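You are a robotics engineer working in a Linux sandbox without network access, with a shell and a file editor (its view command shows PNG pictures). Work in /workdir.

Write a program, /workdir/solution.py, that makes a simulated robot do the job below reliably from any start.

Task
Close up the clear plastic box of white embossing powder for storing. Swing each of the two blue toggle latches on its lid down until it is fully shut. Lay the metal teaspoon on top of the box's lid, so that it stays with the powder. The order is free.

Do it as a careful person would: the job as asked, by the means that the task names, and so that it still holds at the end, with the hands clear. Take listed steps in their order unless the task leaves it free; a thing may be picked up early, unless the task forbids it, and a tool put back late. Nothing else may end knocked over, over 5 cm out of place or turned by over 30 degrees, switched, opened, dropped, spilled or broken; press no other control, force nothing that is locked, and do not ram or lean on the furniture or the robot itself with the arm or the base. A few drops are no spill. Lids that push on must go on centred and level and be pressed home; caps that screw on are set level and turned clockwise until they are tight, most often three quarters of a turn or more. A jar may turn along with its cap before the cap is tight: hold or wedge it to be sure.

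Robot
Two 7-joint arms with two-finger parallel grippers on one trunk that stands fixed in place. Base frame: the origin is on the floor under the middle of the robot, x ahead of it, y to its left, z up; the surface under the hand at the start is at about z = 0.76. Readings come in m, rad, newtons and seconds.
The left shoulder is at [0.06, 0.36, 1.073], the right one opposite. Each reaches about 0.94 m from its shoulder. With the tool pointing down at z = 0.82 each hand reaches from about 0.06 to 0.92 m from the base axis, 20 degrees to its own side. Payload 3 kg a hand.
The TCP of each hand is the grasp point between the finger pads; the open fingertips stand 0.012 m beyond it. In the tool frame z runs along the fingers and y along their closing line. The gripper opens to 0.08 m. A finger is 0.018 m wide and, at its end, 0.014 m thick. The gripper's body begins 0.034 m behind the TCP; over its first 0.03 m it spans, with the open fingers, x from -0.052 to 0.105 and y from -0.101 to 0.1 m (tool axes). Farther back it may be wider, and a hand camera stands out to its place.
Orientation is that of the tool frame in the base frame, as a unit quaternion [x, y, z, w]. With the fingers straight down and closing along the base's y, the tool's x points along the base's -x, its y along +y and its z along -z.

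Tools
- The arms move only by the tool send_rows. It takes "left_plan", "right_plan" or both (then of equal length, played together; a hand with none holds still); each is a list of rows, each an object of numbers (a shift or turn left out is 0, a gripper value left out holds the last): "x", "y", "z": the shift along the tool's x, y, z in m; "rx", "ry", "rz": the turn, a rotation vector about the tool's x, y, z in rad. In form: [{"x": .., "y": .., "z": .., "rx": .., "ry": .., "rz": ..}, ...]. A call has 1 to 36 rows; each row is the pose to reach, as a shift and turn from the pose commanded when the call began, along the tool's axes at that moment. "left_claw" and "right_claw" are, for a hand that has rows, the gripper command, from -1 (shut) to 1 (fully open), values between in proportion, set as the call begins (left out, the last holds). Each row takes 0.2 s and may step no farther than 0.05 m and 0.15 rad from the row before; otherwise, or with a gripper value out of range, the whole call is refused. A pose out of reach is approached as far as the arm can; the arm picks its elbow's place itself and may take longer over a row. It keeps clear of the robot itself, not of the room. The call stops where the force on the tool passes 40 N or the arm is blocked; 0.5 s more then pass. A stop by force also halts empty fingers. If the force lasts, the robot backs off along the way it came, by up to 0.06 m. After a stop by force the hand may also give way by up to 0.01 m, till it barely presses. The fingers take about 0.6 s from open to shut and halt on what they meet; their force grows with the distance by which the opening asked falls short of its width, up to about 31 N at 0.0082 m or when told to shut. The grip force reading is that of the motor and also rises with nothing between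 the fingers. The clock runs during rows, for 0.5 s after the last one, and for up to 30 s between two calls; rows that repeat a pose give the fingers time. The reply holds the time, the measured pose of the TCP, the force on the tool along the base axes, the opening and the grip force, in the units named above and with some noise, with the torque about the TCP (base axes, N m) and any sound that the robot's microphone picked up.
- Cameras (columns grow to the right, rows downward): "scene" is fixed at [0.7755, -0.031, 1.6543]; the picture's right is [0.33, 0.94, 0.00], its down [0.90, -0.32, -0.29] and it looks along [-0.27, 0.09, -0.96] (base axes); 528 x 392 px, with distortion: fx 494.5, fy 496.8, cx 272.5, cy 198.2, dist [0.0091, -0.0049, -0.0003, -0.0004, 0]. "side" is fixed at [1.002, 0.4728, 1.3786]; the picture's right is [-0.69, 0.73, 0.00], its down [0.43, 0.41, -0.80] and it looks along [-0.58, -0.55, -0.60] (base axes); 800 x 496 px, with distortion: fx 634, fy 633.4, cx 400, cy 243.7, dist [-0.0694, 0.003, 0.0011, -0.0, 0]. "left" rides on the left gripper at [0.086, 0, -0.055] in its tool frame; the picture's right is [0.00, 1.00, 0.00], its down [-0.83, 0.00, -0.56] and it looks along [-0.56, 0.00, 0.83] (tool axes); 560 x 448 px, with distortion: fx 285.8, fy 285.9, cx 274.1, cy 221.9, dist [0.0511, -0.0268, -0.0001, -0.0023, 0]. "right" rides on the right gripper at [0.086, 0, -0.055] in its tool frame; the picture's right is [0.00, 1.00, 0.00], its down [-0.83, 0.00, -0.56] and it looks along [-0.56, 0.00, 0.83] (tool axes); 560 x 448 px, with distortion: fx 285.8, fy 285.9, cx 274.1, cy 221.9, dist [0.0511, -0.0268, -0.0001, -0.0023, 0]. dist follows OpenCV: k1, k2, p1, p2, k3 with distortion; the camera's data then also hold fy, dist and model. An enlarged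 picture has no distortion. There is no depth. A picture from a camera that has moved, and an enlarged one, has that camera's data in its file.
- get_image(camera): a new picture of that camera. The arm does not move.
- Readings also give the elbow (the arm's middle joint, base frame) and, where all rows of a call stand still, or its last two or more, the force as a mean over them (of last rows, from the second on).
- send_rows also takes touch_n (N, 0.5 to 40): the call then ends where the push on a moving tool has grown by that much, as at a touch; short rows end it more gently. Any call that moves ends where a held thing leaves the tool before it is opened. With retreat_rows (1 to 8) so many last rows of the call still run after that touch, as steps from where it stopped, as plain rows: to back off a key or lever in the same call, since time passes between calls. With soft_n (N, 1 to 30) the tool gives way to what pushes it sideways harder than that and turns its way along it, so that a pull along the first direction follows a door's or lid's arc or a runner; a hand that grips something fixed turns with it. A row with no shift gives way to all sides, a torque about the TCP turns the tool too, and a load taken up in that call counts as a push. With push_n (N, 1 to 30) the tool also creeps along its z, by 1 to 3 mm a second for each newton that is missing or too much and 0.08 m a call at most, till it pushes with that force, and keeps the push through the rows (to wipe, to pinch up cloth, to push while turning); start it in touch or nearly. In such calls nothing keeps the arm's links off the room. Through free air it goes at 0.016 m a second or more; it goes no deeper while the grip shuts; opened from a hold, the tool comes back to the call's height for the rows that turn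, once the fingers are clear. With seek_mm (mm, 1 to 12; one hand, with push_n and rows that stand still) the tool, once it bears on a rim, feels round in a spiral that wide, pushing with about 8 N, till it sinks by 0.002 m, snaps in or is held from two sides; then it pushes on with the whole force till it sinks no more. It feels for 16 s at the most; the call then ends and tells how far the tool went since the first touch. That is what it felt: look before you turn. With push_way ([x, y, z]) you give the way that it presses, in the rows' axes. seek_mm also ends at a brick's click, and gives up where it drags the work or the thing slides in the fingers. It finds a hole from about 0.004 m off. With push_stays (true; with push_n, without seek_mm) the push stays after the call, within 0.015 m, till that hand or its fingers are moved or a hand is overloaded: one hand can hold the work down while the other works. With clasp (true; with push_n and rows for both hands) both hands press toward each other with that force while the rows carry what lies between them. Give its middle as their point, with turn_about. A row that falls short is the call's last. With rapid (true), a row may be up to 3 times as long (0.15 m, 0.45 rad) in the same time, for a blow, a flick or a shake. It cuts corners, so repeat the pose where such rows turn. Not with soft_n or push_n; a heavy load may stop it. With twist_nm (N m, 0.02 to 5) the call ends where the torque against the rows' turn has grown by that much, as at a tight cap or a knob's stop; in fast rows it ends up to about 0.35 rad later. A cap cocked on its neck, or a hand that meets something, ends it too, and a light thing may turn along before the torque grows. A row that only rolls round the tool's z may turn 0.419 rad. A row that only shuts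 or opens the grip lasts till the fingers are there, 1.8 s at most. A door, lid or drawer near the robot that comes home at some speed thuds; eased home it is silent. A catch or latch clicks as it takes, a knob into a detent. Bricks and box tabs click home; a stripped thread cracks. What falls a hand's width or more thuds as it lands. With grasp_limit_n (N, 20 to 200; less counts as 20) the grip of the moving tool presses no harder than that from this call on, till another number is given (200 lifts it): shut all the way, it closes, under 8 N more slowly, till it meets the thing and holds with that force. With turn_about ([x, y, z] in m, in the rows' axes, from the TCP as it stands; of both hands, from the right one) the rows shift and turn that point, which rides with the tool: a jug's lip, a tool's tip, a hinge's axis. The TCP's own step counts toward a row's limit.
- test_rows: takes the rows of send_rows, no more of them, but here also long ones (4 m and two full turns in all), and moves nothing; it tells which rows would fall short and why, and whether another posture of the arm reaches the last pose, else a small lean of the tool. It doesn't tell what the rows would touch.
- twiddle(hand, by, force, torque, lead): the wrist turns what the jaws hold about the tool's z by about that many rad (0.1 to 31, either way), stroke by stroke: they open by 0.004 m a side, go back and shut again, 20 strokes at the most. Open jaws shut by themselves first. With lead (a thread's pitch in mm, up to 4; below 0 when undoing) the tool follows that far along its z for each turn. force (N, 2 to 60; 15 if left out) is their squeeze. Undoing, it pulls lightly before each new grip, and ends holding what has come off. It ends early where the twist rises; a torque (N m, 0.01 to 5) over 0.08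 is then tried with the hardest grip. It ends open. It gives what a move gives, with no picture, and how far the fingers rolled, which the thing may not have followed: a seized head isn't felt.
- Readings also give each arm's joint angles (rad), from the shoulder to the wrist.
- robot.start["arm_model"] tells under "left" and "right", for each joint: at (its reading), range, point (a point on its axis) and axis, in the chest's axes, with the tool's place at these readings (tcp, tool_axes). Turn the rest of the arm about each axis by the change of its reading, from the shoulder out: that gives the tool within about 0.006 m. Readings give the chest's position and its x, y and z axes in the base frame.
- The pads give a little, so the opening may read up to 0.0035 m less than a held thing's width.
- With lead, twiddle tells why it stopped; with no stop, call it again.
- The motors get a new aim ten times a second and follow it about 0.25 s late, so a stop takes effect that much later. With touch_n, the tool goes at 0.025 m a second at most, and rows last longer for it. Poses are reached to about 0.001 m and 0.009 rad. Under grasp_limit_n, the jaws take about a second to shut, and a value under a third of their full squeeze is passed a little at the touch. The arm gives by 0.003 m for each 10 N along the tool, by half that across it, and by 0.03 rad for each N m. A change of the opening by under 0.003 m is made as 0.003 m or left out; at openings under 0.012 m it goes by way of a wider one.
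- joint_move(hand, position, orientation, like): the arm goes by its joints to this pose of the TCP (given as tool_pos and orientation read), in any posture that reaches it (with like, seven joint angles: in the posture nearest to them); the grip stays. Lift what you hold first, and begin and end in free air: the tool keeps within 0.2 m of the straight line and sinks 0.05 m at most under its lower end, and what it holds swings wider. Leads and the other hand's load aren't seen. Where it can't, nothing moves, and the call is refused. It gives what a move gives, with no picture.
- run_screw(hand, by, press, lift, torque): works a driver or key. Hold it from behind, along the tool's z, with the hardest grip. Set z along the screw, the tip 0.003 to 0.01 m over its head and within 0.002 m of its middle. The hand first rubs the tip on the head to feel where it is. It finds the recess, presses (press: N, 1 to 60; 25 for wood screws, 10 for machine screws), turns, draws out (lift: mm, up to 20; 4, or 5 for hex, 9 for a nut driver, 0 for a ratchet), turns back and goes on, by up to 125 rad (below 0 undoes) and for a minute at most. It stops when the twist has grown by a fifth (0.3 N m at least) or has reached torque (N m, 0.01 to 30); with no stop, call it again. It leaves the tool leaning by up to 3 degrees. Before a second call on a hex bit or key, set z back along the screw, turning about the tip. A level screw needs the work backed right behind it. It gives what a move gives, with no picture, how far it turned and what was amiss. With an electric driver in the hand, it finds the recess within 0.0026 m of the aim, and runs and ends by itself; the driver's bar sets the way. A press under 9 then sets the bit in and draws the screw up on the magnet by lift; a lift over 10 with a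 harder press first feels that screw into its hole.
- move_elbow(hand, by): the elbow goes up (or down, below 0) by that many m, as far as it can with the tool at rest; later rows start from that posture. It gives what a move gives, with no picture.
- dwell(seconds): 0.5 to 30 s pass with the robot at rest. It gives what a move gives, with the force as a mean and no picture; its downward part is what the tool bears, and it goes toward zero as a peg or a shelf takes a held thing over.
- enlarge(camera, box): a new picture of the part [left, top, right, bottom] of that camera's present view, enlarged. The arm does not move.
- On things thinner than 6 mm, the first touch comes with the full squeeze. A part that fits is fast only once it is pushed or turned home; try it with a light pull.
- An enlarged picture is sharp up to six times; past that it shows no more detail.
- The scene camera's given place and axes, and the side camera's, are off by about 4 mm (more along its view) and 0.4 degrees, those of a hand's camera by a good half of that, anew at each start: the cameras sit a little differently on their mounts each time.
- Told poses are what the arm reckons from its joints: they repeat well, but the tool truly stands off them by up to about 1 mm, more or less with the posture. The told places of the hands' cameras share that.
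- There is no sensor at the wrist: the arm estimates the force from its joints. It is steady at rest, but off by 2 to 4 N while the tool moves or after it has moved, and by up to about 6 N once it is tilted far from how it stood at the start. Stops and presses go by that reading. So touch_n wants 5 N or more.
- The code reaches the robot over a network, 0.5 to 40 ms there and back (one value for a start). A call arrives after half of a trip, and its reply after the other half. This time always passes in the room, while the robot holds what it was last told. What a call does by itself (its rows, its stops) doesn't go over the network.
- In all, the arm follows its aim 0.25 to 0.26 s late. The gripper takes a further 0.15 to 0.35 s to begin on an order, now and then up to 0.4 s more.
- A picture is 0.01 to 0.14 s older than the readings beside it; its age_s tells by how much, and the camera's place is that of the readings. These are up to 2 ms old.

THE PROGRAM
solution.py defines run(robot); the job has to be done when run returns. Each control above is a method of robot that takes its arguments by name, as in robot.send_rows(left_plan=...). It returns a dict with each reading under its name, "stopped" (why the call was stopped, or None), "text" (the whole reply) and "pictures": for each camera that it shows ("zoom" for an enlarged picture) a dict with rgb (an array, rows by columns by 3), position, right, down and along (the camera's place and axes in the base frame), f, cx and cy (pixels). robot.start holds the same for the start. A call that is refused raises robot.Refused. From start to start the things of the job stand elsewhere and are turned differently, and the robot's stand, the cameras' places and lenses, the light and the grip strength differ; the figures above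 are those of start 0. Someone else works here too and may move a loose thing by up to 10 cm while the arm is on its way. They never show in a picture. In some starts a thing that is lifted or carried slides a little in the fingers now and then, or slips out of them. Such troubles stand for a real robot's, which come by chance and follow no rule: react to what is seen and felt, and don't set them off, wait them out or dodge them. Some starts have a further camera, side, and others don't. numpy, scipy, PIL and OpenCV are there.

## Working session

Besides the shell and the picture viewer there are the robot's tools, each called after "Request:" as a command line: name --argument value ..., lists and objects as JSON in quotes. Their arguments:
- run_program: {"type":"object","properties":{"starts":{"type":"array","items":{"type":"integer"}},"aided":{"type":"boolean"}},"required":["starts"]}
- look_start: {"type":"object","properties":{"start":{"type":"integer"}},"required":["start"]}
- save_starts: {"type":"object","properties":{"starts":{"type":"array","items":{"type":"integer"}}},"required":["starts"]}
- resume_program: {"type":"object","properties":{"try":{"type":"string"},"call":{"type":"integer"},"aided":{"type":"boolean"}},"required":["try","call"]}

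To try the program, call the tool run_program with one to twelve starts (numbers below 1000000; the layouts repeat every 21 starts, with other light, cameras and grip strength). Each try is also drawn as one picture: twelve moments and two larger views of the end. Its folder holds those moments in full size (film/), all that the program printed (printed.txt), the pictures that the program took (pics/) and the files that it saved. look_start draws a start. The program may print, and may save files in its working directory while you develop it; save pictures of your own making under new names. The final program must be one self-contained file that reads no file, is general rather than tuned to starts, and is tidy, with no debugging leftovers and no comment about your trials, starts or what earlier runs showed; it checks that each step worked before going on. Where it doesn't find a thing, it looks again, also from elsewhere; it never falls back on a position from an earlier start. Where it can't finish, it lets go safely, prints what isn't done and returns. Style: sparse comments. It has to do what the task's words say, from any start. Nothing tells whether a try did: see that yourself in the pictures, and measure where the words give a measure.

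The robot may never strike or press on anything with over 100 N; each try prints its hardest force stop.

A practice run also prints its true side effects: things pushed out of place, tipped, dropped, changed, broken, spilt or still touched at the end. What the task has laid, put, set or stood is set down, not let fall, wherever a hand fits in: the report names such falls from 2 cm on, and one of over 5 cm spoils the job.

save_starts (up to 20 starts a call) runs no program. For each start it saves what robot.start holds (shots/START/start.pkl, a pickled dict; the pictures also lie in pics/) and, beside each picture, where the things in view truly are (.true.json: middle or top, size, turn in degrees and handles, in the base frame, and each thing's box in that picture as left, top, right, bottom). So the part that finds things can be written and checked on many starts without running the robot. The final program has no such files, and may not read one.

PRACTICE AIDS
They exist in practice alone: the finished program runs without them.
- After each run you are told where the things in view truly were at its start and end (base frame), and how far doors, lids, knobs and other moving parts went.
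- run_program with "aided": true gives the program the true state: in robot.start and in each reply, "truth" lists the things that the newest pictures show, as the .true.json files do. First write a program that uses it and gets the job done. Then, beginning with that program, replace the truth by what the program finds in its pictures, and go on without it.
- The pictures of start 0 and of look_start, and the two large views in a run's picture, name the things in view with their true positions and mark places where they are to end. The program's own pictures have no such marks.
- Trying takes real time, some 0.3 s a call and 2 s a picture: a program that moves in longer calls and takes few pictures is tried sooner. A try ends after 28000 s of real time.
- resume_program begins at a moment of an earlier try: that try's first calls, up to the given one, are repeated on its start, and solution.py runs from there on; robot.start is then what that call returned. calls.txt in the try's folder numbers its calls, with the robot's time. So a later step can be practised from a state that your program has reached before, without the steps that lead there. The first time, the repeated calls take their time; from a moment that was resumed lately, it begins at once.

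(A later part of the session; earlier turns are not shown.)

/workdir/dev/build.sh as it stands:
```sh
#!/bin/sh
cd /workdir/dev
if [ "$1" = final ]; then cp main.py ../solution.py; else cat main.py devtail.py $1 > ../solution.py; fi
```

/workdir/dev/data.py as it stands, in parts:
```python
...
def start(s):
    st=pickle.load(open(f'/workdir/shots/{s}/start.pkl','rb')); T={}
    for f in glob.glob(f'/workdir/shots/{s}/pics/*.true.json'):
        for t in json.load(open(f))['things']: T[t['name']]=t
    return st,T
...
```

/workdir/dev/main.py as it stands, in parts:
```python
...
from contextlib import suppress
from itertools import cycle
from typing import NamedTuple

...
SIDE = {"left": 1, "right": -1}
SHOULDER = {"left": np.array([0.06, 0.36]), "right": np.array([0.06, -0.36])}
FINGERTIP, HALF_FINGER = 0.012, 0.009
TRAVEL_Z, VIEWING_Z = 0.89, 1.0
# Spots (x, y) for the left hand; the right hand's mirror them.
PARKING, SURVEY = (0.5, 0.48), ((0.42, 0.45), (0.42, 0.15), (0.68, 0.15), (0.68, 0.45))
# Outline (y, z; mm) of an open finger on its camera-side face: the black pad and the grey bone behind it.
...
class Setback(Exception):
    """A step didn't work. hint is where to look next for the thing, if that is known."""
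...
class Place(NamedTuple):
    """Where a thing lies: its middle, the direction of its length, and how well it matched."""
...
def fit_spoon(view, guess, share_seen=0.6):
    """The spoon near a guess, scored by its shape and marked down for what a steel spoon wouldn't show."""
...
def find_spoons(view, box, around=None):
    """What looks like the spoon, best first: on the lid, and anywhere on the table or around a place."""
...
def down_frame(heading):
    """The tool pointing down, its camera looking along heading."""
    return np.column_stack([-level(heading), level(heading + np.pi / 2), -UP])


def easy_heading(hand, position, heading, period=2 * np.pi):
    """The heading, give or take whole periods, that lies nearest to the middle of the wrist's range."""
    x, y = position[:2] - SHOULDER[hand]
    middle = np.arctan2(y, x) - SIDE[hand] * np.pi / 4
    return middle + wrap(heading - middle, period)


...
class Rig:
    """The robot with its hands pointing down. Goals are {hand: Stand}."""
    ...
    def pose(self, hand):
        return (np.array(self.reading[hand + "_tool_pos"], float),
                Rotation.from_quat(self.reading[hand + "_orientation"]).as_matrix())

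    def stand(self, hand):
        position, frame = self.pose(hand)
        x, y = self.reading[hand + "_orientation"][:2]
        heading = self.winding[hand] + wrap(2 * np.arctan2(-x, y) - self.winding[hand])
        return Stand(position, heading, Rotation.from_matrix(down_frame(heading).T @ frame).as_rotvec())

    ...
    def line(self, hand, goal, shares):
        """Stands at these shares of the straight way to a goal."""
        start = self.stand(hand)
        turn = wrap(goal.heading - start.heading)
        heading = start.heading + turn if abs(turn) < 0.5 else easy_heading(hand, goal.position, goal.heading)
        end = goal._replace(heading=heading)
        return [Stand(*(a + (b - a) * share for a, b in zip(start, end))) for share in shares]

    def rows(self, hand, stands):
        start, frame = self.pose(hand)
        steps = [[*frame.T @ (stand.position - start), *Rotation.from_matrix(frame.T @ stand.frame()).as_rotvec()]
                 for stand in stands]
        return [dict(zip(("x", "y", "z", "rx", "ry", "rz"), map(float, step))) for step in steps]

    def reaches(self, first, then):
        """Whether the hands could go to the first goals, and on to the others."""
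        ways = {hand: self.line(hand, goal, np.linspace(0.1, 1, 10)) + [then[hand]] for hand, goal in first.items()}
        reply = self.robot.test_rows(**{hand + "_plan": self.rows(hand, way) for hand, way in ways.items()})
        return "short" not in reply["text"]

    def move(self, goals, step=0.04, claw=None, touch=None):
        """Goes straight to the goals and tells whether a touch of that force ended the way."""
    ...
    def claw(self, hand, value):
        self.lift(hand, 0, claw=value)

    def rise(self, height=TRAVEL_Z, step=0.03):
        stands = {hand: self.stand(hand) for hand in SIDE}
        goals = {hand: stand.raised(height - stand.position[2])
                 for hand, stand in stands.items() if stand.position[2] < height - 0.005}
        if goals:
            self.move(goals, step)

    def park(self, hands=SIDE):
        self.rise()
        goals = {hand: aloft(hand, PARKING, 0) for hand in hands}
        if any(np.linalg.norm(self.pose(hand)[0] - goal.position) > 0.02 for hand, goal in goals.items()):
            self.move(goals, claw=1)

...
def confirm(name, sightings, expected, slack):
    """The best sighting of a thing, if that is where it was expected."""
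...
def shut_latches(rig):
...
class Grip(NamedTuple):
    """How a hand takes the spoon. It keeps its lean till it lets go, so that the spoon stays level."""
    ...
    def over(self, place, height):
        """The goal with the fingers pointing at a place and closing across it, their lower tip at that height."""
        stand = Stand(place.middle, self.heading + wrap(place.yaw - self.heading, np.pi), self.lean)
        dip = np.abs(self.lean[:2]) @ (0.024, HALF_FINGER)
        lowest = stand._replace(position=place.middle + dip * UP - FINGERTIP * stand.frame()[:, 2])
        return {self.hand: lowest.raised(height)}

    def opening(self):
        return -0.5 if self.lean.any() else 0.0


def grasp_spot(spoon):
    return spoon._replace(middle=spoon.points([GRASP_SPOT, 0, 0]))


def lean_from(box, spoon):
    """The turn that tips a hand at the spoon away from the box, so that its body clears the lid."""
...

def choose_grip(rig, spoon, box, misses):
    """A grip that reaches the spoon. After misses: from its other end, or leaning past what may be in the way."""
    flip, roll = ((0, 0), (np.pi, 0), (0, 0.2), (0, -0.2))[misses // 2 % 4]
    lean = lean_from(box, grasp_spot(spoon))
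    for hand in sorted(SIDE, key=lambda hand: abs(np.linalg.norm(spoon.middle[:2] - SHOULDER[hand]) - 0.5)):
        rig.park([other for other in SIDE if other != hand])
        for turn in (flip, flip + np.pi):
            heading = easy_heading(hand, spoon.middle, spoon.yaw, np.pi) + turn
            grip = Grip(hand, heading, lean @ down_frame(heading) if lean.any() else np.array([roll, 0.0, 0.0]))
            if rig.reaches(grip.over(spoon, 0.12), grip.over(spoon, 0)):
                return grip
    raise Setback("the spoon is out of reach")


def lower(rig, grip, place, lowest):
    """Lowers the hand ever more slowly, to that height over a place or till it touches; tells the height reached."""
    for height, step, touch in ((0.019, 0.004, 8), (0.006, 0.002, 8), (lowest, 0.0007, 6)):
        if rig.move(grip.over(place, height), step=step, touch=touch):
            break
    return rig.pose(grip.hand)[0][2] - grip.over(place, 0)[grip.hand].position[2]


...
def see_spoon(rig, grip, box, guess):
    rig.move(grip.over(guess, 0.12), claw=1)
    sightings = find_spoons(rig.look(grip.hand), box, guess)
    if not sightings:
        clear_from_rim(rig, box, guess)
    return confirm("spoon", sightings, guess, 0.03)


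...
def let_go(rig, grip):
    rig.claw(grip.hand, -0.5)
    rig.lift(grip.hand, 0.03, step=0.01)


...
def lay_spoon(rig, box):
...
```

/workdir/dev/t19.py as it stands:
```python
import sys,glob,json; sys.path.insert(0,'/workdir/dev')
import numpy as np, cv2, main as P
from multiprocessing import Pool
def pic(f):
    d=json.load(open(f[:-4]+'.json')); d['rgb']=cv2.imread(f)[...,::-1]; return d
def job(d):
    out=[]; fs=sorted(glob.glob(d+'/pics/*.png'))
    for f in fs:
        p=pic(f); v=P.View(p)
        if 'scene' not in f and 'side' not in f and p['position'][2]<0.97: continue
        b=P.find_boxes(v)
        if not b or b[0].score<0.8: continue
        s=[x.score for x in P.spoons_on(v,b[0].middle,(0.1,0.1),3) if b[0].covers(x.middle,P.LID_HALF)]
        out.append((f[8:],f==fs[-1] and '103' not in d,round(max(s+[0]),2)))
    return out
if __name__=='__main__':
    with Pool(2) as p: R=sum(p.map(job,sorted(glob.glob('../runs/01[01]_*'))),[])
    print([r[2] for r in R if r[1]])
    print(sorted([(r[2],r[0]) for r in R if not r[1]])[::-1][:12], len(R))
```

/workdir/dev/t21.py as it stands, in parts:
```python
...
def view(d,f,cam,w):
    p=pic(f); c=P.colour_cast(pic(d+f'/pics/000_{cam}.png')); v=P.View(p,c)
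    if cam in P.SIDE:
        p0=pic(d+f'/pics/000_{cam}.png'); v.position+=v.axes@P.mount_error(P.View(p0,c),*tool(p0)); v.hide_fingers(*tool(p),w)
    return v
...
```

View /workdir/dev/v.png

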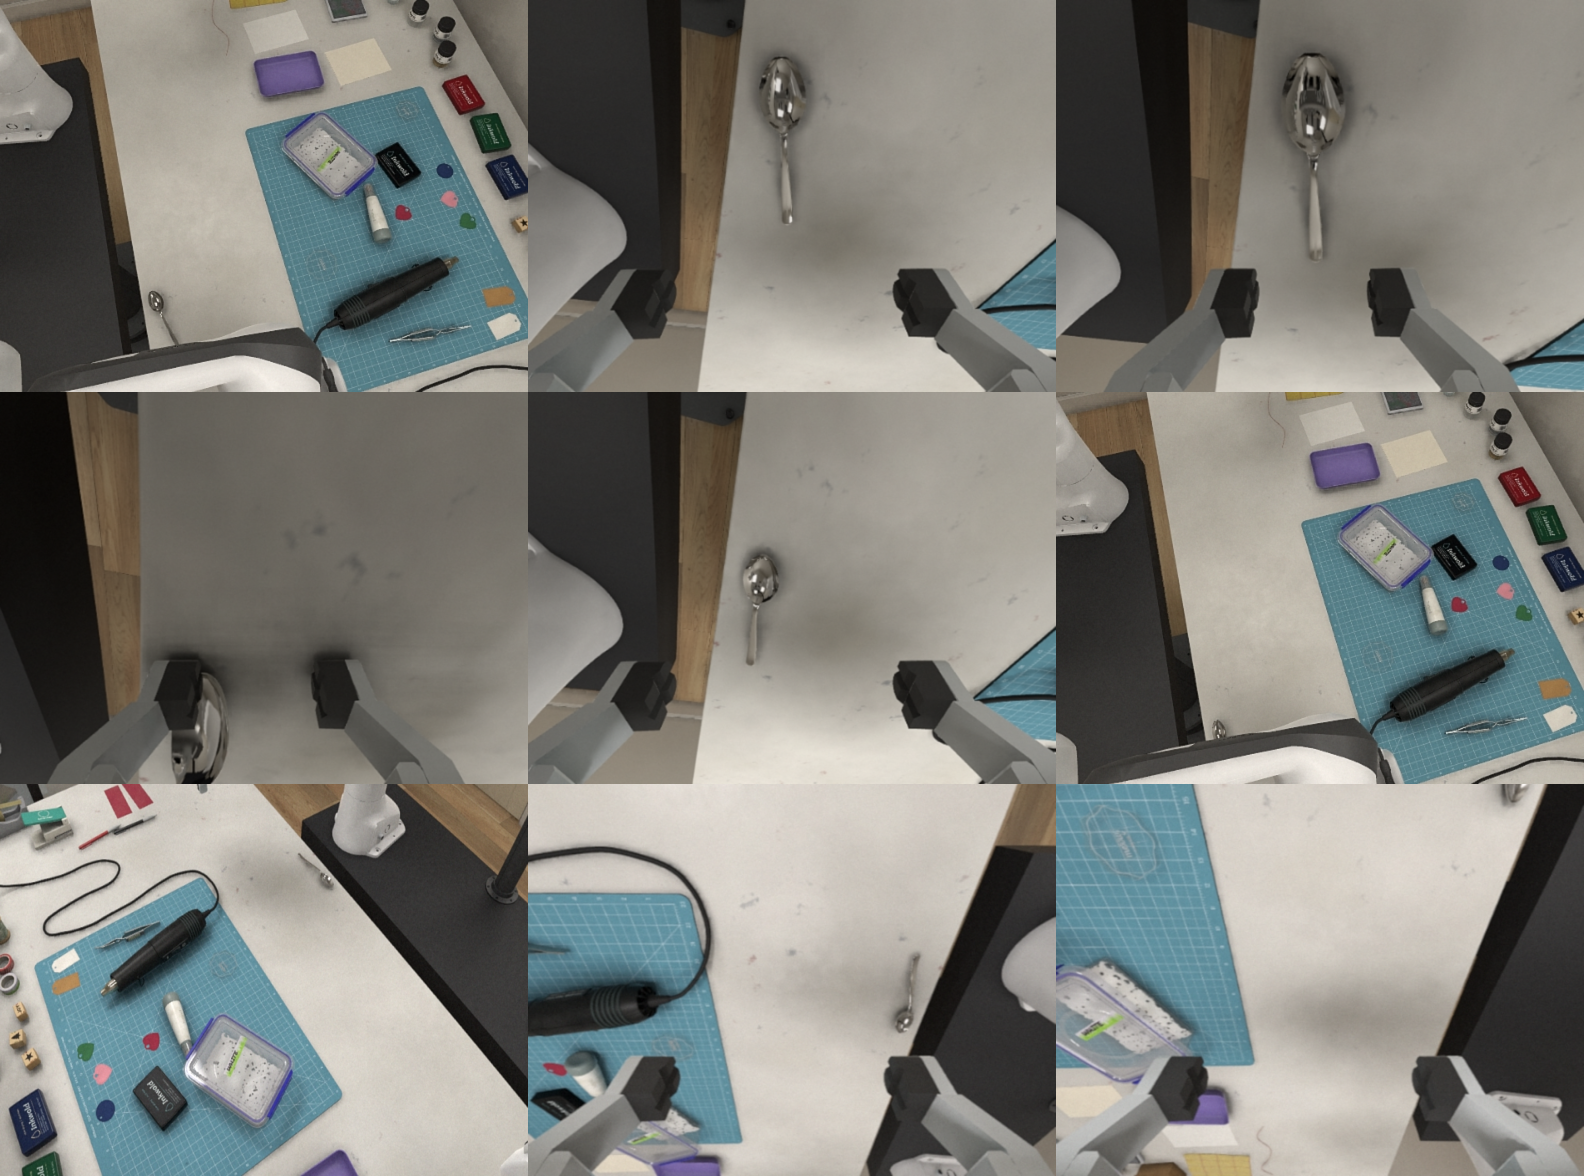

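```bash
cd /workdir/dev; cat resume.py; cat > d1.py <<'EOF'

def run(robot):
    rig = Rig.__new__(Rig); rig.robot = robot; rig.reading = robot.start
    rig.winding = {h: easy_heading(h, rig.pose(h)[0], 0.0) for h in SIDE}
    for h in SIDE: print(h, rig.stand(h), robot.start[h + "_joint angles"])
    print(robot.start.get("arm_model"))
    spoon = Place(np.array([0.253, -0.308, 0.76]), np.radians(94))
    for hand in ("left", "right"):
        rig.park([o for o in SIDE if o != hand])
        for turn in (0, np.pi):
            heading = easy_heading(hand, spoon.middle, spoon.yaw, np.pi) + turn
            grip = Grip(hand, heading, np.zeros(3))
            first, then = grip.over(spoon, 0.12), grip.over(spoon, 0)
            way = rig.line(hand, first[hand], np.linspace(0.1, 1, 10)) + [then[hand]]
            print(hand, np.degrees(heading), robot.test_rows(**{hand + "_plan": rig.rows(hand, way)})["text"])
EOF
./build.sh d1.py
cat > t40.py <<'EOF'
from t21 import *
d='../runs/033_start153'
box=P.Place(np.array([0.681,0.017,0.819]),np.radians(-63))
for f,cam in (('020_scene','scene'),('035_left','left'),('042_scene','scene'),('043_side','side'),('047_right','right'),('046_left','left'),('051_right','right')):
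    v=view(d,f'{d}/pics/{f}.png',cam,0.08)
    print(f,[(np.round(s.middle,3).tolist(),round(np.degrees(s.yaw)),round(s.score,2)) for s in P.find_spoons(v,box)])
    t=P.fit_spoon(v,P.Place(np.array([0.253,-0.308,0.76]),np.radians(94)))
    print('   at truth',np.round(t.middle,3),round(np.degrees(t.yaw)),round(t.score,2))
EOF
python t40.py
```

```text
def _rel(robot, box):
    t = {x["name"]: x for x in robot.get_image(camera="scene")["truth"]}; s = t.get("teaspoon"); b = t.get("powder box lid")
    if s is None or b is None: return "unseen"
    c = np.array(s["centre"]); loc = box.axes() @ (c - box.middle)
    return "%s z%.3f yaw %.0f tilt %s box %s" % (np.round(loc[:2], 3), c[2], np.degrees(wrap(np.radians(s["yaw"]) - box.yaw, np.pi)), s.get("tilt"), np.round((np.array(b["centre"][:2]) - box.middle[:2]) * 1000))
_sweep = sweep_past
def sweep_past(rig, box, place):
    _sweep(rig, box, place); rig.rise(); print("  swept ->", _rel(rig.robot, box._replace(yaw=wrap(box.yaw, np.pi))))
ATTEMPTS = 10
def run(robot):
    t = robot.test_rows
    def tr(**k):
        r = t(**k)
        if "short" in r["text"]: print("   TEST", list(k), r["text"][:400].replace("\n", " "), file=_log)
        return r
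    robot.test_rows = tr
    r = robot.send_rows(left_plan=[{}] * 4, right_plan=[{}] * 4, left_claw=1, right_claw=1)
    pics = {}
    for c in ("scene", "side", "left", "right"):
        try: pics[c] = robot.get_image(camera=c)["pictures"][c]
        except robot.Refused: pass
    robot.start = dict(r, pictures=pics)
    rig = Rig(robot); low = min((rig.stand(h) for h in SIDE), key=lambda s: s.position[2])
    rig.park()
    b = {x["name"]: x for x in robot.get_image(camera="scene")["truth"]}["powder box lid"]
    box = Place(np.array([*b["centre"][:2], 0.8185]), np.radians(b["yaw"])); print("begin", _rel(robot, box))
    hint = Place(np.array([*low.position[:2], 0.8185]), low.heading)
    global persist
    _p = persist; persist = lambda *a: _p(*a, hint)
    try: lay_spoon(rig, box); ok = "OK"
    except Setback as x: ok = "FAILED " + str(x)
    rig.park(); print("  ->", ok, _rel(robot, box))
020_scene [([0.257, -0.226, 0.76], 102, np.float64(0.77))]
   at truth [ 0.246 -0.312  0.76 ] 71 -0.06
035_left [([0.252, -0.306, 0.76], 94, np.float64(0.86))]
   at truth [ 0.252 -0.307  0.76 ] 94 0.86
042_scene []
   at truth [ 0.251 -0.303  0.76 ] 94 0.19
043_side []
   at truth [ 0.25 -0.31  0.76] 93 0.57
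047_right [([0.255, -0.309, 0.76], 94, np.float64(0.69))]
   at truth [ 0.255 -0.309  0.76 ] 94 0.69
046_left []
   at truth [ 0.255 -0.301  0.76 ] 99 0.29
051_right []
   at truth [ 0.253 -0.308  0.76 ] 94 -0.78
```

Request:
resume_program --try "033_start153" --call 30

```text
start 153: the program ran to its end; ended at 45 s after 5 calls; force stops 0; side effects: none; picture: runs/034_start153/film.png
truly, at the start (base frame, m): right powder box latch middle [0.724, -0.069, 0.821], turned to 100.0 degrees (shut 0.0, open 100.0); left powder box latch middle [0.637, 0.103, 0.821], turned to 100.0 degrees (shut 0.0, open 100.0); teaspoon middle [0.261, -0.23, 0.767], turned 104.0 degrees; powder box lid middle [0.681, 0.017, 0.815], turned -63.0 degrees; large clear stamp middle [0.595, -0.205, 0.769], turned -82.0 degrees; heat tool switch middle [0.678, -0.277, 0.792], turned to -0.0 degrees (shut 0.0, open -22.0); heat tool middle [0.712, -0.3, 0.792], turned 10.0 degrees; powder tray middle [0.665, 0.27, 0.77], turned -4.0 degrees; embossing powder box middle [0.681, 0.017, 0.789], turned -63.0 degrees; anti-static powder brush middle [0.742, -0.131, 0.778], turned 13.0 degrees; cross-lock tweezers middle [0.757, -0.391, 0.77], turned -6.0 degrees; wire stand middle [0.777, -0.289, 0.773], turned to -0.0 degrees (shut 0.0, open 62.0); tweezer arm middle [0.739, -0.397, 0.768], turned to -0.0 degrees (shut 0.0, open 4.0); craft mat middle [0.75, -0.15, 0.761], turned -90.0 degrees; brush cap middle [0.748, -0.077, 0.774], turned 13.0 degrees; scrap paper middle [0.675, 0.42, 0.76], its own corners [[0.598, 0.468, 0.76], [0.604, 0.364, 0.76], [0.752, 0.371, 0.76], [0.746, 0.476, 0.76]], 100% lying open
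truly, at the end (base frame, m): right powder box latch middle [0.722, -0.066, 0.811], turned to -0.0 degrees (shut 0.0, open 100.0); left powder box latch middle [0.639, 0.1, 0.811], turned to -0.0 degrees (shut 0.0, open 100.0); teaspoon middle [0.253, -0.308, 0.767], turned 94.0 degrees; powder box lid middle [0.681, 0.017, 0.815], turned -64.0 degrees; piece of twine middle [0.541, 0.518, 0.761]; scrap paper middle [0.675, 0.42, 0.76], its own corners [[0.598, 0.468, 0.76], [0.604, 0.364, 0.76], [0.752, 0.371, 0.76], [0.746, 0.476, 0.76]], 100% lying open; dust cloth middle [0.665, 0.595, 0.761], its own corners [[0.592, 0.68, 0.761], [0.579, 0.523, 0.764], [0.735, 0.509, 0.764], [0.749, 0.667, 0.762]], 100% lying open; heat tool switch middle [0.678, -0.277, 0.792], turned to -0.0 degrees (shut 0.0, open -22.0); heat tool middle [0.712, -0.3, 0.792], turned 10.0 degrees; tweezer arm middle [0.739, -0.397, 0.768], turned to -0.0 degrees (shut 0.0, open 4.0); cross-lock tweezers middle [0.757, -0.391, 0.77], turned -6.0 degrees; powder tray middle [0.665, 0.27, 0.77], turned -4.0 degrees; gel pen middle [0.603, -0.725, 0.764], turned -92.0 degrees; heat tool cord middle [0.768, -0.554, 0.768]; large clear stamp middle [0.595, -0.205, 0.769], turned -82.0 degrees; wire stand middle [0.777, -0.289, 0.773], turned to -0.0 degrees (shut 0.0, open 62.0)
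truly, parts that move: right powder box latch turns from 0 (shut) to 100 (open) degrees: 100 at the start, -0 to 100 on the way, -0 at the end; left powder box latch turns from 0 (shut) to 100 (open) degrees: 100 at the start, -0 to 100 on the way, -0 at the end; heat tool switch turns from 0 (shut) to -22 (open) degrees: -0 at the start, -0 to -0 on the way, -0 at the end; wire stand turns from 0 (shut) to 62 (open) degrees: -0 at the start, -0 to -0 on the way, -0 at the end; tweezer arm turns from 0 (shut) to 4 (open) degrees: -0 at the start, -0 to -0 on the way, -0 at the end
, 2.86234], [-1.72788, 1.72788], [-2.86234, 2.86234], [0.10472, 3.03687], [-2.86234, 2.86234], [-0.57596, 3.12414], [-3.64774, 2.07694]], 'point': [[0.06, 0.36, 0.0], [0.06, 0.36, 0.0], [0.0568, 0.361, 0.316], [0.1332, 0.3299, 0.3169], [0.455, 0.1991, 0.1335], [0.455, 0.1991, 0.1335], [0.5367, 0.166, 0.0267]], 'axis': [[0.0, 0.0, -1.0], [0.285, 0.9585, 0.0], [0.0102, -0.003, -0.9999], [0.3769, 0.9263, 0.001], [-0.7104, 0.2883, 0.6421], [0.376, 0.9266, 0.0], [-0.0011, 0.0005, 1.0]], 'slides': [False, False, False, False, False, False, False], 'tcp': [0.5368, 0.1659, -0.0733], 'tool_axes': [[-1.0, 0.0009, -0.0011], [0.0009, 1.0, -0.0005], [0.0011, -0.0005, -1.0]]}, 'right': {'at': [0.10664, -0.10193, 0.0925, 2.46109, 0.01361, 0.78313, 0.18884], 'range': [[-2.86234, 2.86234], [-1.72788, 1.72788], [-2.86234, 2.86234], [0.10472, 3.03687], [-2.86234, 2.86234], [-0.57596, 3.12414], [-3.64774, 2.07694]], 'point': [[0.06, -0.36, 0.0], [0.06, -0.36, 0.0], [0.028, -0.3634, 0.3144], [0.1085, -0.3471, 0.3227], [0.4315, -0.2841, 0.1084], [0.4315, -0.2841, 0.1084], [0.5179, -0.2676, 0.0013]], 'axis': [[0.0, 0.0, 1.0], [-0.1065, 0.9943, 0.0], [-0.1012, -0.0108, 0.9948], [-0.1974, 0.9803, -0.0094], [0.6922, 0.1326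, -0.7094], [-0.1879, 0.9822, 0.0002], [-0.001, 0.0, -1.0]], 'slides': [False, False, False, False, False, False, False], 'tcp': [0.5178, -0.2676, -0.0987], 'tool_axes': [[-1.0, -0.0002, 0.001], [-0.0002, 1.0, 0.0], [-0.001, 0.0, -1.0]]}}
left -86.0 left hand would fall short: row 11 (row 11: the arm would meet the robot's body; short by 0.02 m and 0.0 rad; no clear posture reaches the last pose from here; it does with the tool turned by [-0.017, 0.262, 0.0] rad about the base axes)
left 94.0 left hand would fall short: row 10, 11 (row 10: the arm would meet the other arm; short by 0.002 m and 1.239 rad; no clear posture reaches the last pose from here; it does with the tool turned by [-0.192, 0.175, 0.0] rad about the base axes)
right 94.0 right hand would fall short: row 8, 9, 10, 11 (row 8: joint 2, 4 at its end (1 is at the shoulder); short by 0.009 m and 0.035 rad; no clear posture reaches the last pose from here; it does with the tool turned by [-0.262, -0.017, 0.0] rad about the base axes)
right 274.0 right hand would fall short: row 8, 9, 10, 11 (row 8: joint 2, 4 at its end (1 is at the shoulder); short by 0.009 m and 0.035 rad; no clear posture reaches the last pose from here; it does with the tool turned by [-0.017, 0.262, 0.0] rad about the base axes)
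```

```bash
cd /workdir/dev; cat > d2.py <<'EOF'

def run(robot):
    rig = Rig(robot); rig.park()
    for x in (0.24, 0.27, 0.31):
        for yaw in (0, 45, 90, 135):
            line = []
            for y in np.arange(-0.48, 0.01, 0.06):
                spoon = Place(np.array([x, y, 0.76]), np.radians(yaw)); res = "---"
                hands = sorted(SIDE, key=lambda hand: abs(np.linalg.norm(spoon.middle[:2] - SHOULDER[hand]) - 0.5))
                for k, tilt in enumerate((0, 0.25, 0.4)):
                    for hand in hands:
                        for t, turn in enumerate((0, np.pi)):
                            heading = easy_heading(hand, spoon.middle, spoon.yaw, np.pi) + turn
                            grip = Grip(hand, heading, np.array([0, tilt, 0]) @ down_frame(heading))
                            if res == "---" and rig.reaches(grip.over(spoon, 0.12), grip.over(spoon, 0)):
                                res = "%s%d%s" % (hand[0], k, "'" if t else " ")
                line.append(res)
            print("x %.2f yaw %3d " % (x, yaw), " ".join(line))
EOF
./build.sh d2.py
```

```text
(no output)
```

Request:
run_program --starts '[153]'

```text
start 153: the program ran to its end; ended at 7 s after 214 calls; force stops 0; side effects: none; picture: runs/035_start153/film.png
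truly, at the start (base frame, m): right powder box latch middle [0.724, -0.069, 0.821], turned to 100.0 degrees (shut 0.0, open 100.0); left powder box latch middle [0.637, 0.103, 0.821], turned to 100.0 degrees (shut 0.0, open 100.0); teaspoon middle [0.261, -0.23, 0.767], turned 104.0 degrees; powder box lid middle [0.681, 0.017, 0.815], turned -63.0 degrees; large clear stamp middle [0.595, -0.205, 0.769], turned -82.0 degrees; heat tool switch middle [0.678, -0.277, 0.792], turned to -0.0 degrees (shut 0.0, open -22.0); heat tool middle [0.712, -0.3, 0.792], turned 10.0 degrees; powder tray middle [0.665, 0.27, 0.77], turned -4.0 degrees; embossing powder box middle [0.681, 0.017, 0.789], turned -63.0 degrees; anti-static powder brush middle [0.742, -0.131, 0.778], turned 13.0 degrees; cross-lock tweezers middle [0.757, -0.391, 0.77], turned -6.0 degrees; wire stand middle [0.777, -0.289, 0.773], turned to -0.0 degrees (shut 0.0, open 62.0); tweezer arm middle [0.739, -0.397, 0.768], turned to -0.0 degrees (shut 0.0, open 4.0); craft mat middle [0.75, -0.15, 0.761], turned -90.0 degrees; brush cap middle [0.748, -0.077, 0.774], turned 13.0 degrees; scrap paper middle [0.675, 0.42, 0.76], its own corners [[0.598, 0.468, 0.76], [0.604, 0.364, 0.76], [0.752, 0.371, 0.76], [0.746, 0.476, 0.76]], 100% lying open
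truly, at the end (base frame, m): right powder box latch middle [0.724, -0.069, 0.821], turned to 100.0 degrees (shut 0.0, open 100.0); left powder box latch middle [0.637, 0.103, 0.821], turned to 100.0 degrees (shut 0.0, open 100.0); teaspoon middle [0.261, -0.23, 0.767], turned 104.0 degrees; powder box lid middle [0.681, 0.017, 0.815], turned -63.0 degrees; piece of twine middle [0.541, 0.518, 0.761]; scrap paper middle [0.675, 0.42, 0.76], its own corners [[0.598, 0.468, 0.76], [0.604, 0.364, 0.76], [0.752, 0.371, 0.76], [0.746, 0.476, 0.76]], 100% lying open; dust cloth middle [0.665, 0.595, 0.761], its own corners [[0.592, 0.68, 0.761], [0.579, 0.523, 0.764], [0.735, 0.509, 0.764], [0.749, 0.667, 0.762]], 100% lying open; heat tool switch middle [0.678, -0.277, 0.792], turned to -0.0 degrees (shut 0.0, open -22.0); heat tool middle [0.712, -0.3, 0.792], turned 10.0 degrees; tweezer arm middle [0.739, -0.397, 0.768], turned to -0.0 degrees (shut 0.0, open 4.0); cross-lock tweezers middle [0.757, -0.391, 0.77], turned -6.0 degrees; powder tray middle [0.665, 0.27, 0.77], turned -4.0 degrees; gel pen middle [0.603, -0.725, 0.764], turned -92.0 degrees; heat tool cord middle [0.768, -0.554, 0.768]; large clear stamp middle [0.595, -0.205, 0.769], turned -82.0 degrees; gift box lid middle [0.81, 0.61, 0.794], turned -82.0 degrees
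truly, parts that move: right powder box latch turns from 0 (shut) to 100 (open) degrees: 100 at the start, 100 to 100 on the way, 100 at the end; left powder box latch turns from 0 (shut) to 100 (open) degrees: 100 at the start, 100 to 100 on the way, 100 at the end; heat tool switch turns from 0 (shut) to -22 (open) degrees: -0 at the start, -0 to -0 on the way, -0 at the end; wire stand turns from 0 (shut) to 62 (open) degrees: -0 at the start, -0 to -0 on the way, -0 at the end; tweezer arm turns from 0 (shut) to 4 (open) degrees: -0 at the start, -0 to -0 on the way, -0 at the end
x 0.24 yaw   0  r1  r1  l1  l0  l0  l0  l0  l0  l0 
x 0.24 yaw  45  r1  r1  l1  l0  l0  l0  l0  l0  l0 
x 0.24 yaw  90  r1  r1  l1  l1  l0  l0  l0  l0  l0 
x 0.24 yaw 135  r1  r1  l1  l0  l0  l0  l0  l0  l0 
x 0.27 yaw   0  r1  r1  l0  l0  l0  l0  l0  l0  l0 
x 0.27 yaw  45  r1  r1  l0  l0  l0  l0  l0  l0  l0 
x 0.27 yaw  90  r1  r1  l0  l0  l0  l0  l0  l0  l0 
x 0.27 yaw 135  r1  r1  l0  l0  l0  l0  l0  l0  l0 
x 0.31 yaw   0  r0  r1  l0  l0  l0  l0  l0  l0  l0 
x 0.31 yaw  45  r0  r0' l0  l0  l0  l0  l0  l0  l0 
x 0.31 yaw  90  r0  r0  l0  l0  l0  l0  l0  l0  l0 
x 0.31 yaw 135  r0  r0  l0  l0  l0  l0  l0  l0  l0
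```

```bash
cd /workdir/dev; cp main.py main_v5.py; cat sc.py; cat edge.py; cat once.py
```

```text
TRIALS=6; DY=40; LONG=0.6; SEED=7; OPEN=0.65

def _rel(robot, box):
    t = {x["name"]: x for x in robot.get_image(camera="scene")["truth"]}; s = t.get("teaspoon"); b = t.get("powder box lid")
    if s is None or b is None: return "unseen"
    c = np.array(s["centre"]); loc = box.axes() @ (c - box.middle)
    return "%s z%.3f yaw %.0f tilt %s box %s" % (np.round(loc[:2], 3), c[2], np.degrees(wrap(np.radians(s["yaw"]) - box.yaw, np.pi)), s.get("tilt"), np.round((np.array(b["centre"][:2]) - box.middle[:2]) * 1000))
_set, _sweep = set_on_lid, sweep_past
_todo = []
def set_on_lid(rig, grip, box):
    if not _todo: return _set(rig, grip, box)
    b, local, dyaw = _todo.pop(); p = b.points([*local, 0]); t = Place(p, b.yaw + np.radians(dyaw))
    grip = grip._replace(heading=easy_heading(grip.hand, p, t.yaw, np.pi))
    try: rig.rise(0.862); rig.move(grip.over(t, 0.03), step=0.025)
    except Setback: _todo.append((b, local, dyaw)); raise
    rig.claw(grip.hand, -0.5)
    way = (b.middle - p) / np.linalg.norm(b.middle - p)
    rig.move({grip.hand: rig.stand(grip.hand)._replace(position=rig.pose(grip.hand)[0] + 0.02 * way)}, claw=-1); rig.claw(grip.hand, -1)
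    print("drop", np.round(local, 3), round(dyaw), "->", _rel(rig.robot, b))
    raise Setback("test drop")
def sweep_past(rig, box, place):
    _sweep(rig, box, place); rig.rise(); print("  swept ->", _rel(rig.robot, box._replace(yaw=wrap(box.yaw, np.pi))))

def run(robot):
    rig = Rig(robot); box = shut_latches(rig); box = box._replace(yaw=wrap(box.yaw, np.pi))
    rng = np.random.default_rng(int(abs(robot.start["left_tool_pos"][0]) * 1e4) + SEED)
    for n in range(TRIALS):
        e, dyaw = rng.uniform(0.003, 0.02), rng.uniform(8, DY) * rng.choice([-1, 1])
        local = (rng.uniform(-0.08, 0.05), -0.07 - e) if rng.random() < LONG else (-0.092 - e, rng.uniform(-0.06, 0.01))
        if rng.random() < OPEN: local, dyaw = (rng.uniform(-0.15, 0.05), rng.uniform(-0.25, -0.095)), rng.uniform(-90, 90)
        _todo[:] = [(box, local, dyaw)]; print("=== scenario", n, file=_log); t0 = rig.reading["clock"]
        try: lay_spoon(rig, box); ok = "OK"
        except Setback as x: ok = "FAILED " + str(x)
        rig.park(); print("  ->", ok, "%.0fs" % (rig.reading["clock"] - t0), _rel(robot, box))
        if ok != "OK": break
_run = run
def run(robot):
    t = robot.test_rows
    def tr(**k):
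        r = t(**k)
        if "short" in r["text"]: print("   TEST", list(k), r["text"][:300].replace("\n", " "), file=_log)
        return r
    robot.test_rows = tr
    _run(robot)

_set = set_on_lid; _n = [0]
def set_on_lid(rig, grip, box):
    _n[0] += 1
    if _n[0] > 1: return _set(rig, grip, box)
    rig.rise(0.862); rig.move(grip.over(box, 0.03), step=0.025)
    raise Setback("forced")
```

```bash
cd /workdir/dev; python - <<'EOF'
s=open('main.py').read()
s=s.replace("from itertools import cycle\n","from itertools import cycle, product\n")
s=s.replace("""TRAVEL_Z, VIEWING_Z = 0.89, 1.0
""","""TRAVEL_Z, VIEWING_Z = 0.89, 1.0
LEAN_FROM_ROBOT = np.array([0.0, 0.25, 0.0])
""")
old=s[s.index("def choose_grip("):s.index("def lower(")]
new='''def can_take(rig, grip, spoon):
    return rig.reaches(grip.over(spoon, 0.12), grip.over(grasp_spot(spoon), -0.006))


def choose_grip(rig, spoon, box, misses):
    """A grip that reaches the spoon. After misses: from its other end, or leaning past what may be in the way."""
    flip, roll = ((0, 0), (np.pi, 0), (0, 0.2), (0, -0.2))[misses // 2 % 4]
    hands = sorted(SIDE, key=lambda hand: abs(np.linalg.norm(spoon.middle[:2] - SHOULDER[hand]) - 0.5))
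    for lean, hand in product((lean_from(box, grasp_spot(spoon)), LEAN_FROM_ROBOT), hands):
        rig.park([other for other in SIDE if other != hand])
        for turn in (flip, flip + np.pi):
            heading = easy_heading(hand, spoon.middle, spoon.yaw, np.pi) + turn
            grip = Grip(hand, heading, lean @ down_frame(heading) if lean.any() else np.array([roll, 0.0, 0.0]))
            if can_take(rig, grip, spoon):
                return grip
    raise Setback("the spoon is out of reach")


'''
s=s.replace(old,new)
old='''    return confirm("spoon", sightings, guess, 0.03)
'''
new='''    spoon = confirm("spoon", sightings, guess, 0.03)
    if not can_take(rig, grip, spoon):
        raise Setback("the spoon needs another grip", spoon)
    return spoon
'''
assert old in s
s=s.replace(old,new)
open('main.py','w').write(s)
EOF
cat > pocket.py <<'EOF'

TRIALS = 5; SEED = 1
def _truth(robot):
    for cam in ("scene", "left", "right"):
        t = {x["name"]: x for x in robot.get_image(camera=cam)["truth"]}
        if "teaspoon" in t: return t["teaspoon"]
def _say(s): return "unseen" if s is None else "%s yaw %.0f" % (np.round(s["centre"], 3), s["yaw"])
def run(robot):
    rig = Rig(robot); box = shut_latches(rig); lay_spoon(rig, box); rig.park()
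    rng = np.random.default_rng(int(abs(robot.start["left_tool_pos"][0]) * 1e4) + SEED)
    edge = 0.253 + box.middle[0] - 0.681
    for n in range(TRIALS):
        print("=== scenario", n, file=_log)
        yaw = rng.uniform(0, np.pi); x = edge + 0.06 * abs(np.cos(yaw)) * 0.8 + rng.uniform(0, 0.015); y = rng.uniform(0.3, 0.48) * rng.choice([-1, 1])
        target = Place(np.array([x, y, 0.76]), yaw); s = _truth(robot)
        on = Place(np.array([*s["centre"][:2], box.middle[2]]), np.radians(s["yaw"])); done = False
        for hand, tilt in product(("left", "right") if y > 0 else ("right", "left"), (0.25, 0.0)):
            h = easy_heading(hand, target.middle, yaw, np.pi); lean = np.array([0, tilt, 0]) @ down_frame(h)
            put = Grip(hand, h, lean); take = Grip(hand, easy_heading(hand, on.middle, on.yaw, np.pi), lean)
            if can_take(rig, put, target) and can_take(rig, take, on): done = True; break
        if not done: print("skip", np.round(target.middle, 3)); continue
        try:
            rig.move(take.over(on, 0.12), claw=take.opening()); lower(rig, take, on, 0.0015); rig.claw(hand, -1); rig.rise()
            rig.move(put.over(target, 0.1), step=0.025); lower(rig, put, target, 0.0); let_go(rig, put)
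        except Setback as e: print("harness:", e); rig.claw(hand, 0)
        rig.rise(); print("put", _say(_truth(robot)), hand, tilt); rig.park(); print("=== go", n, file=_log); t0 = rig.reading["clock"]
        try: lay_spoon(rig, box); ok = "OK"
        except Setback as e: ok = "FAILED " + str(e)
        rig.park(); print("  ->", ok, "%.0fs" % (rig.reading["clock"] - t0), _say(_truth(robot)), np.round(rig.reading["left_elbow"], 2), np.round(rig.reading["right_elbow"], 2))
        if ok != "OK": break
ATTEMPTS = 8
EOF
./build.sh pocket.py
```

```text
(no output)
```

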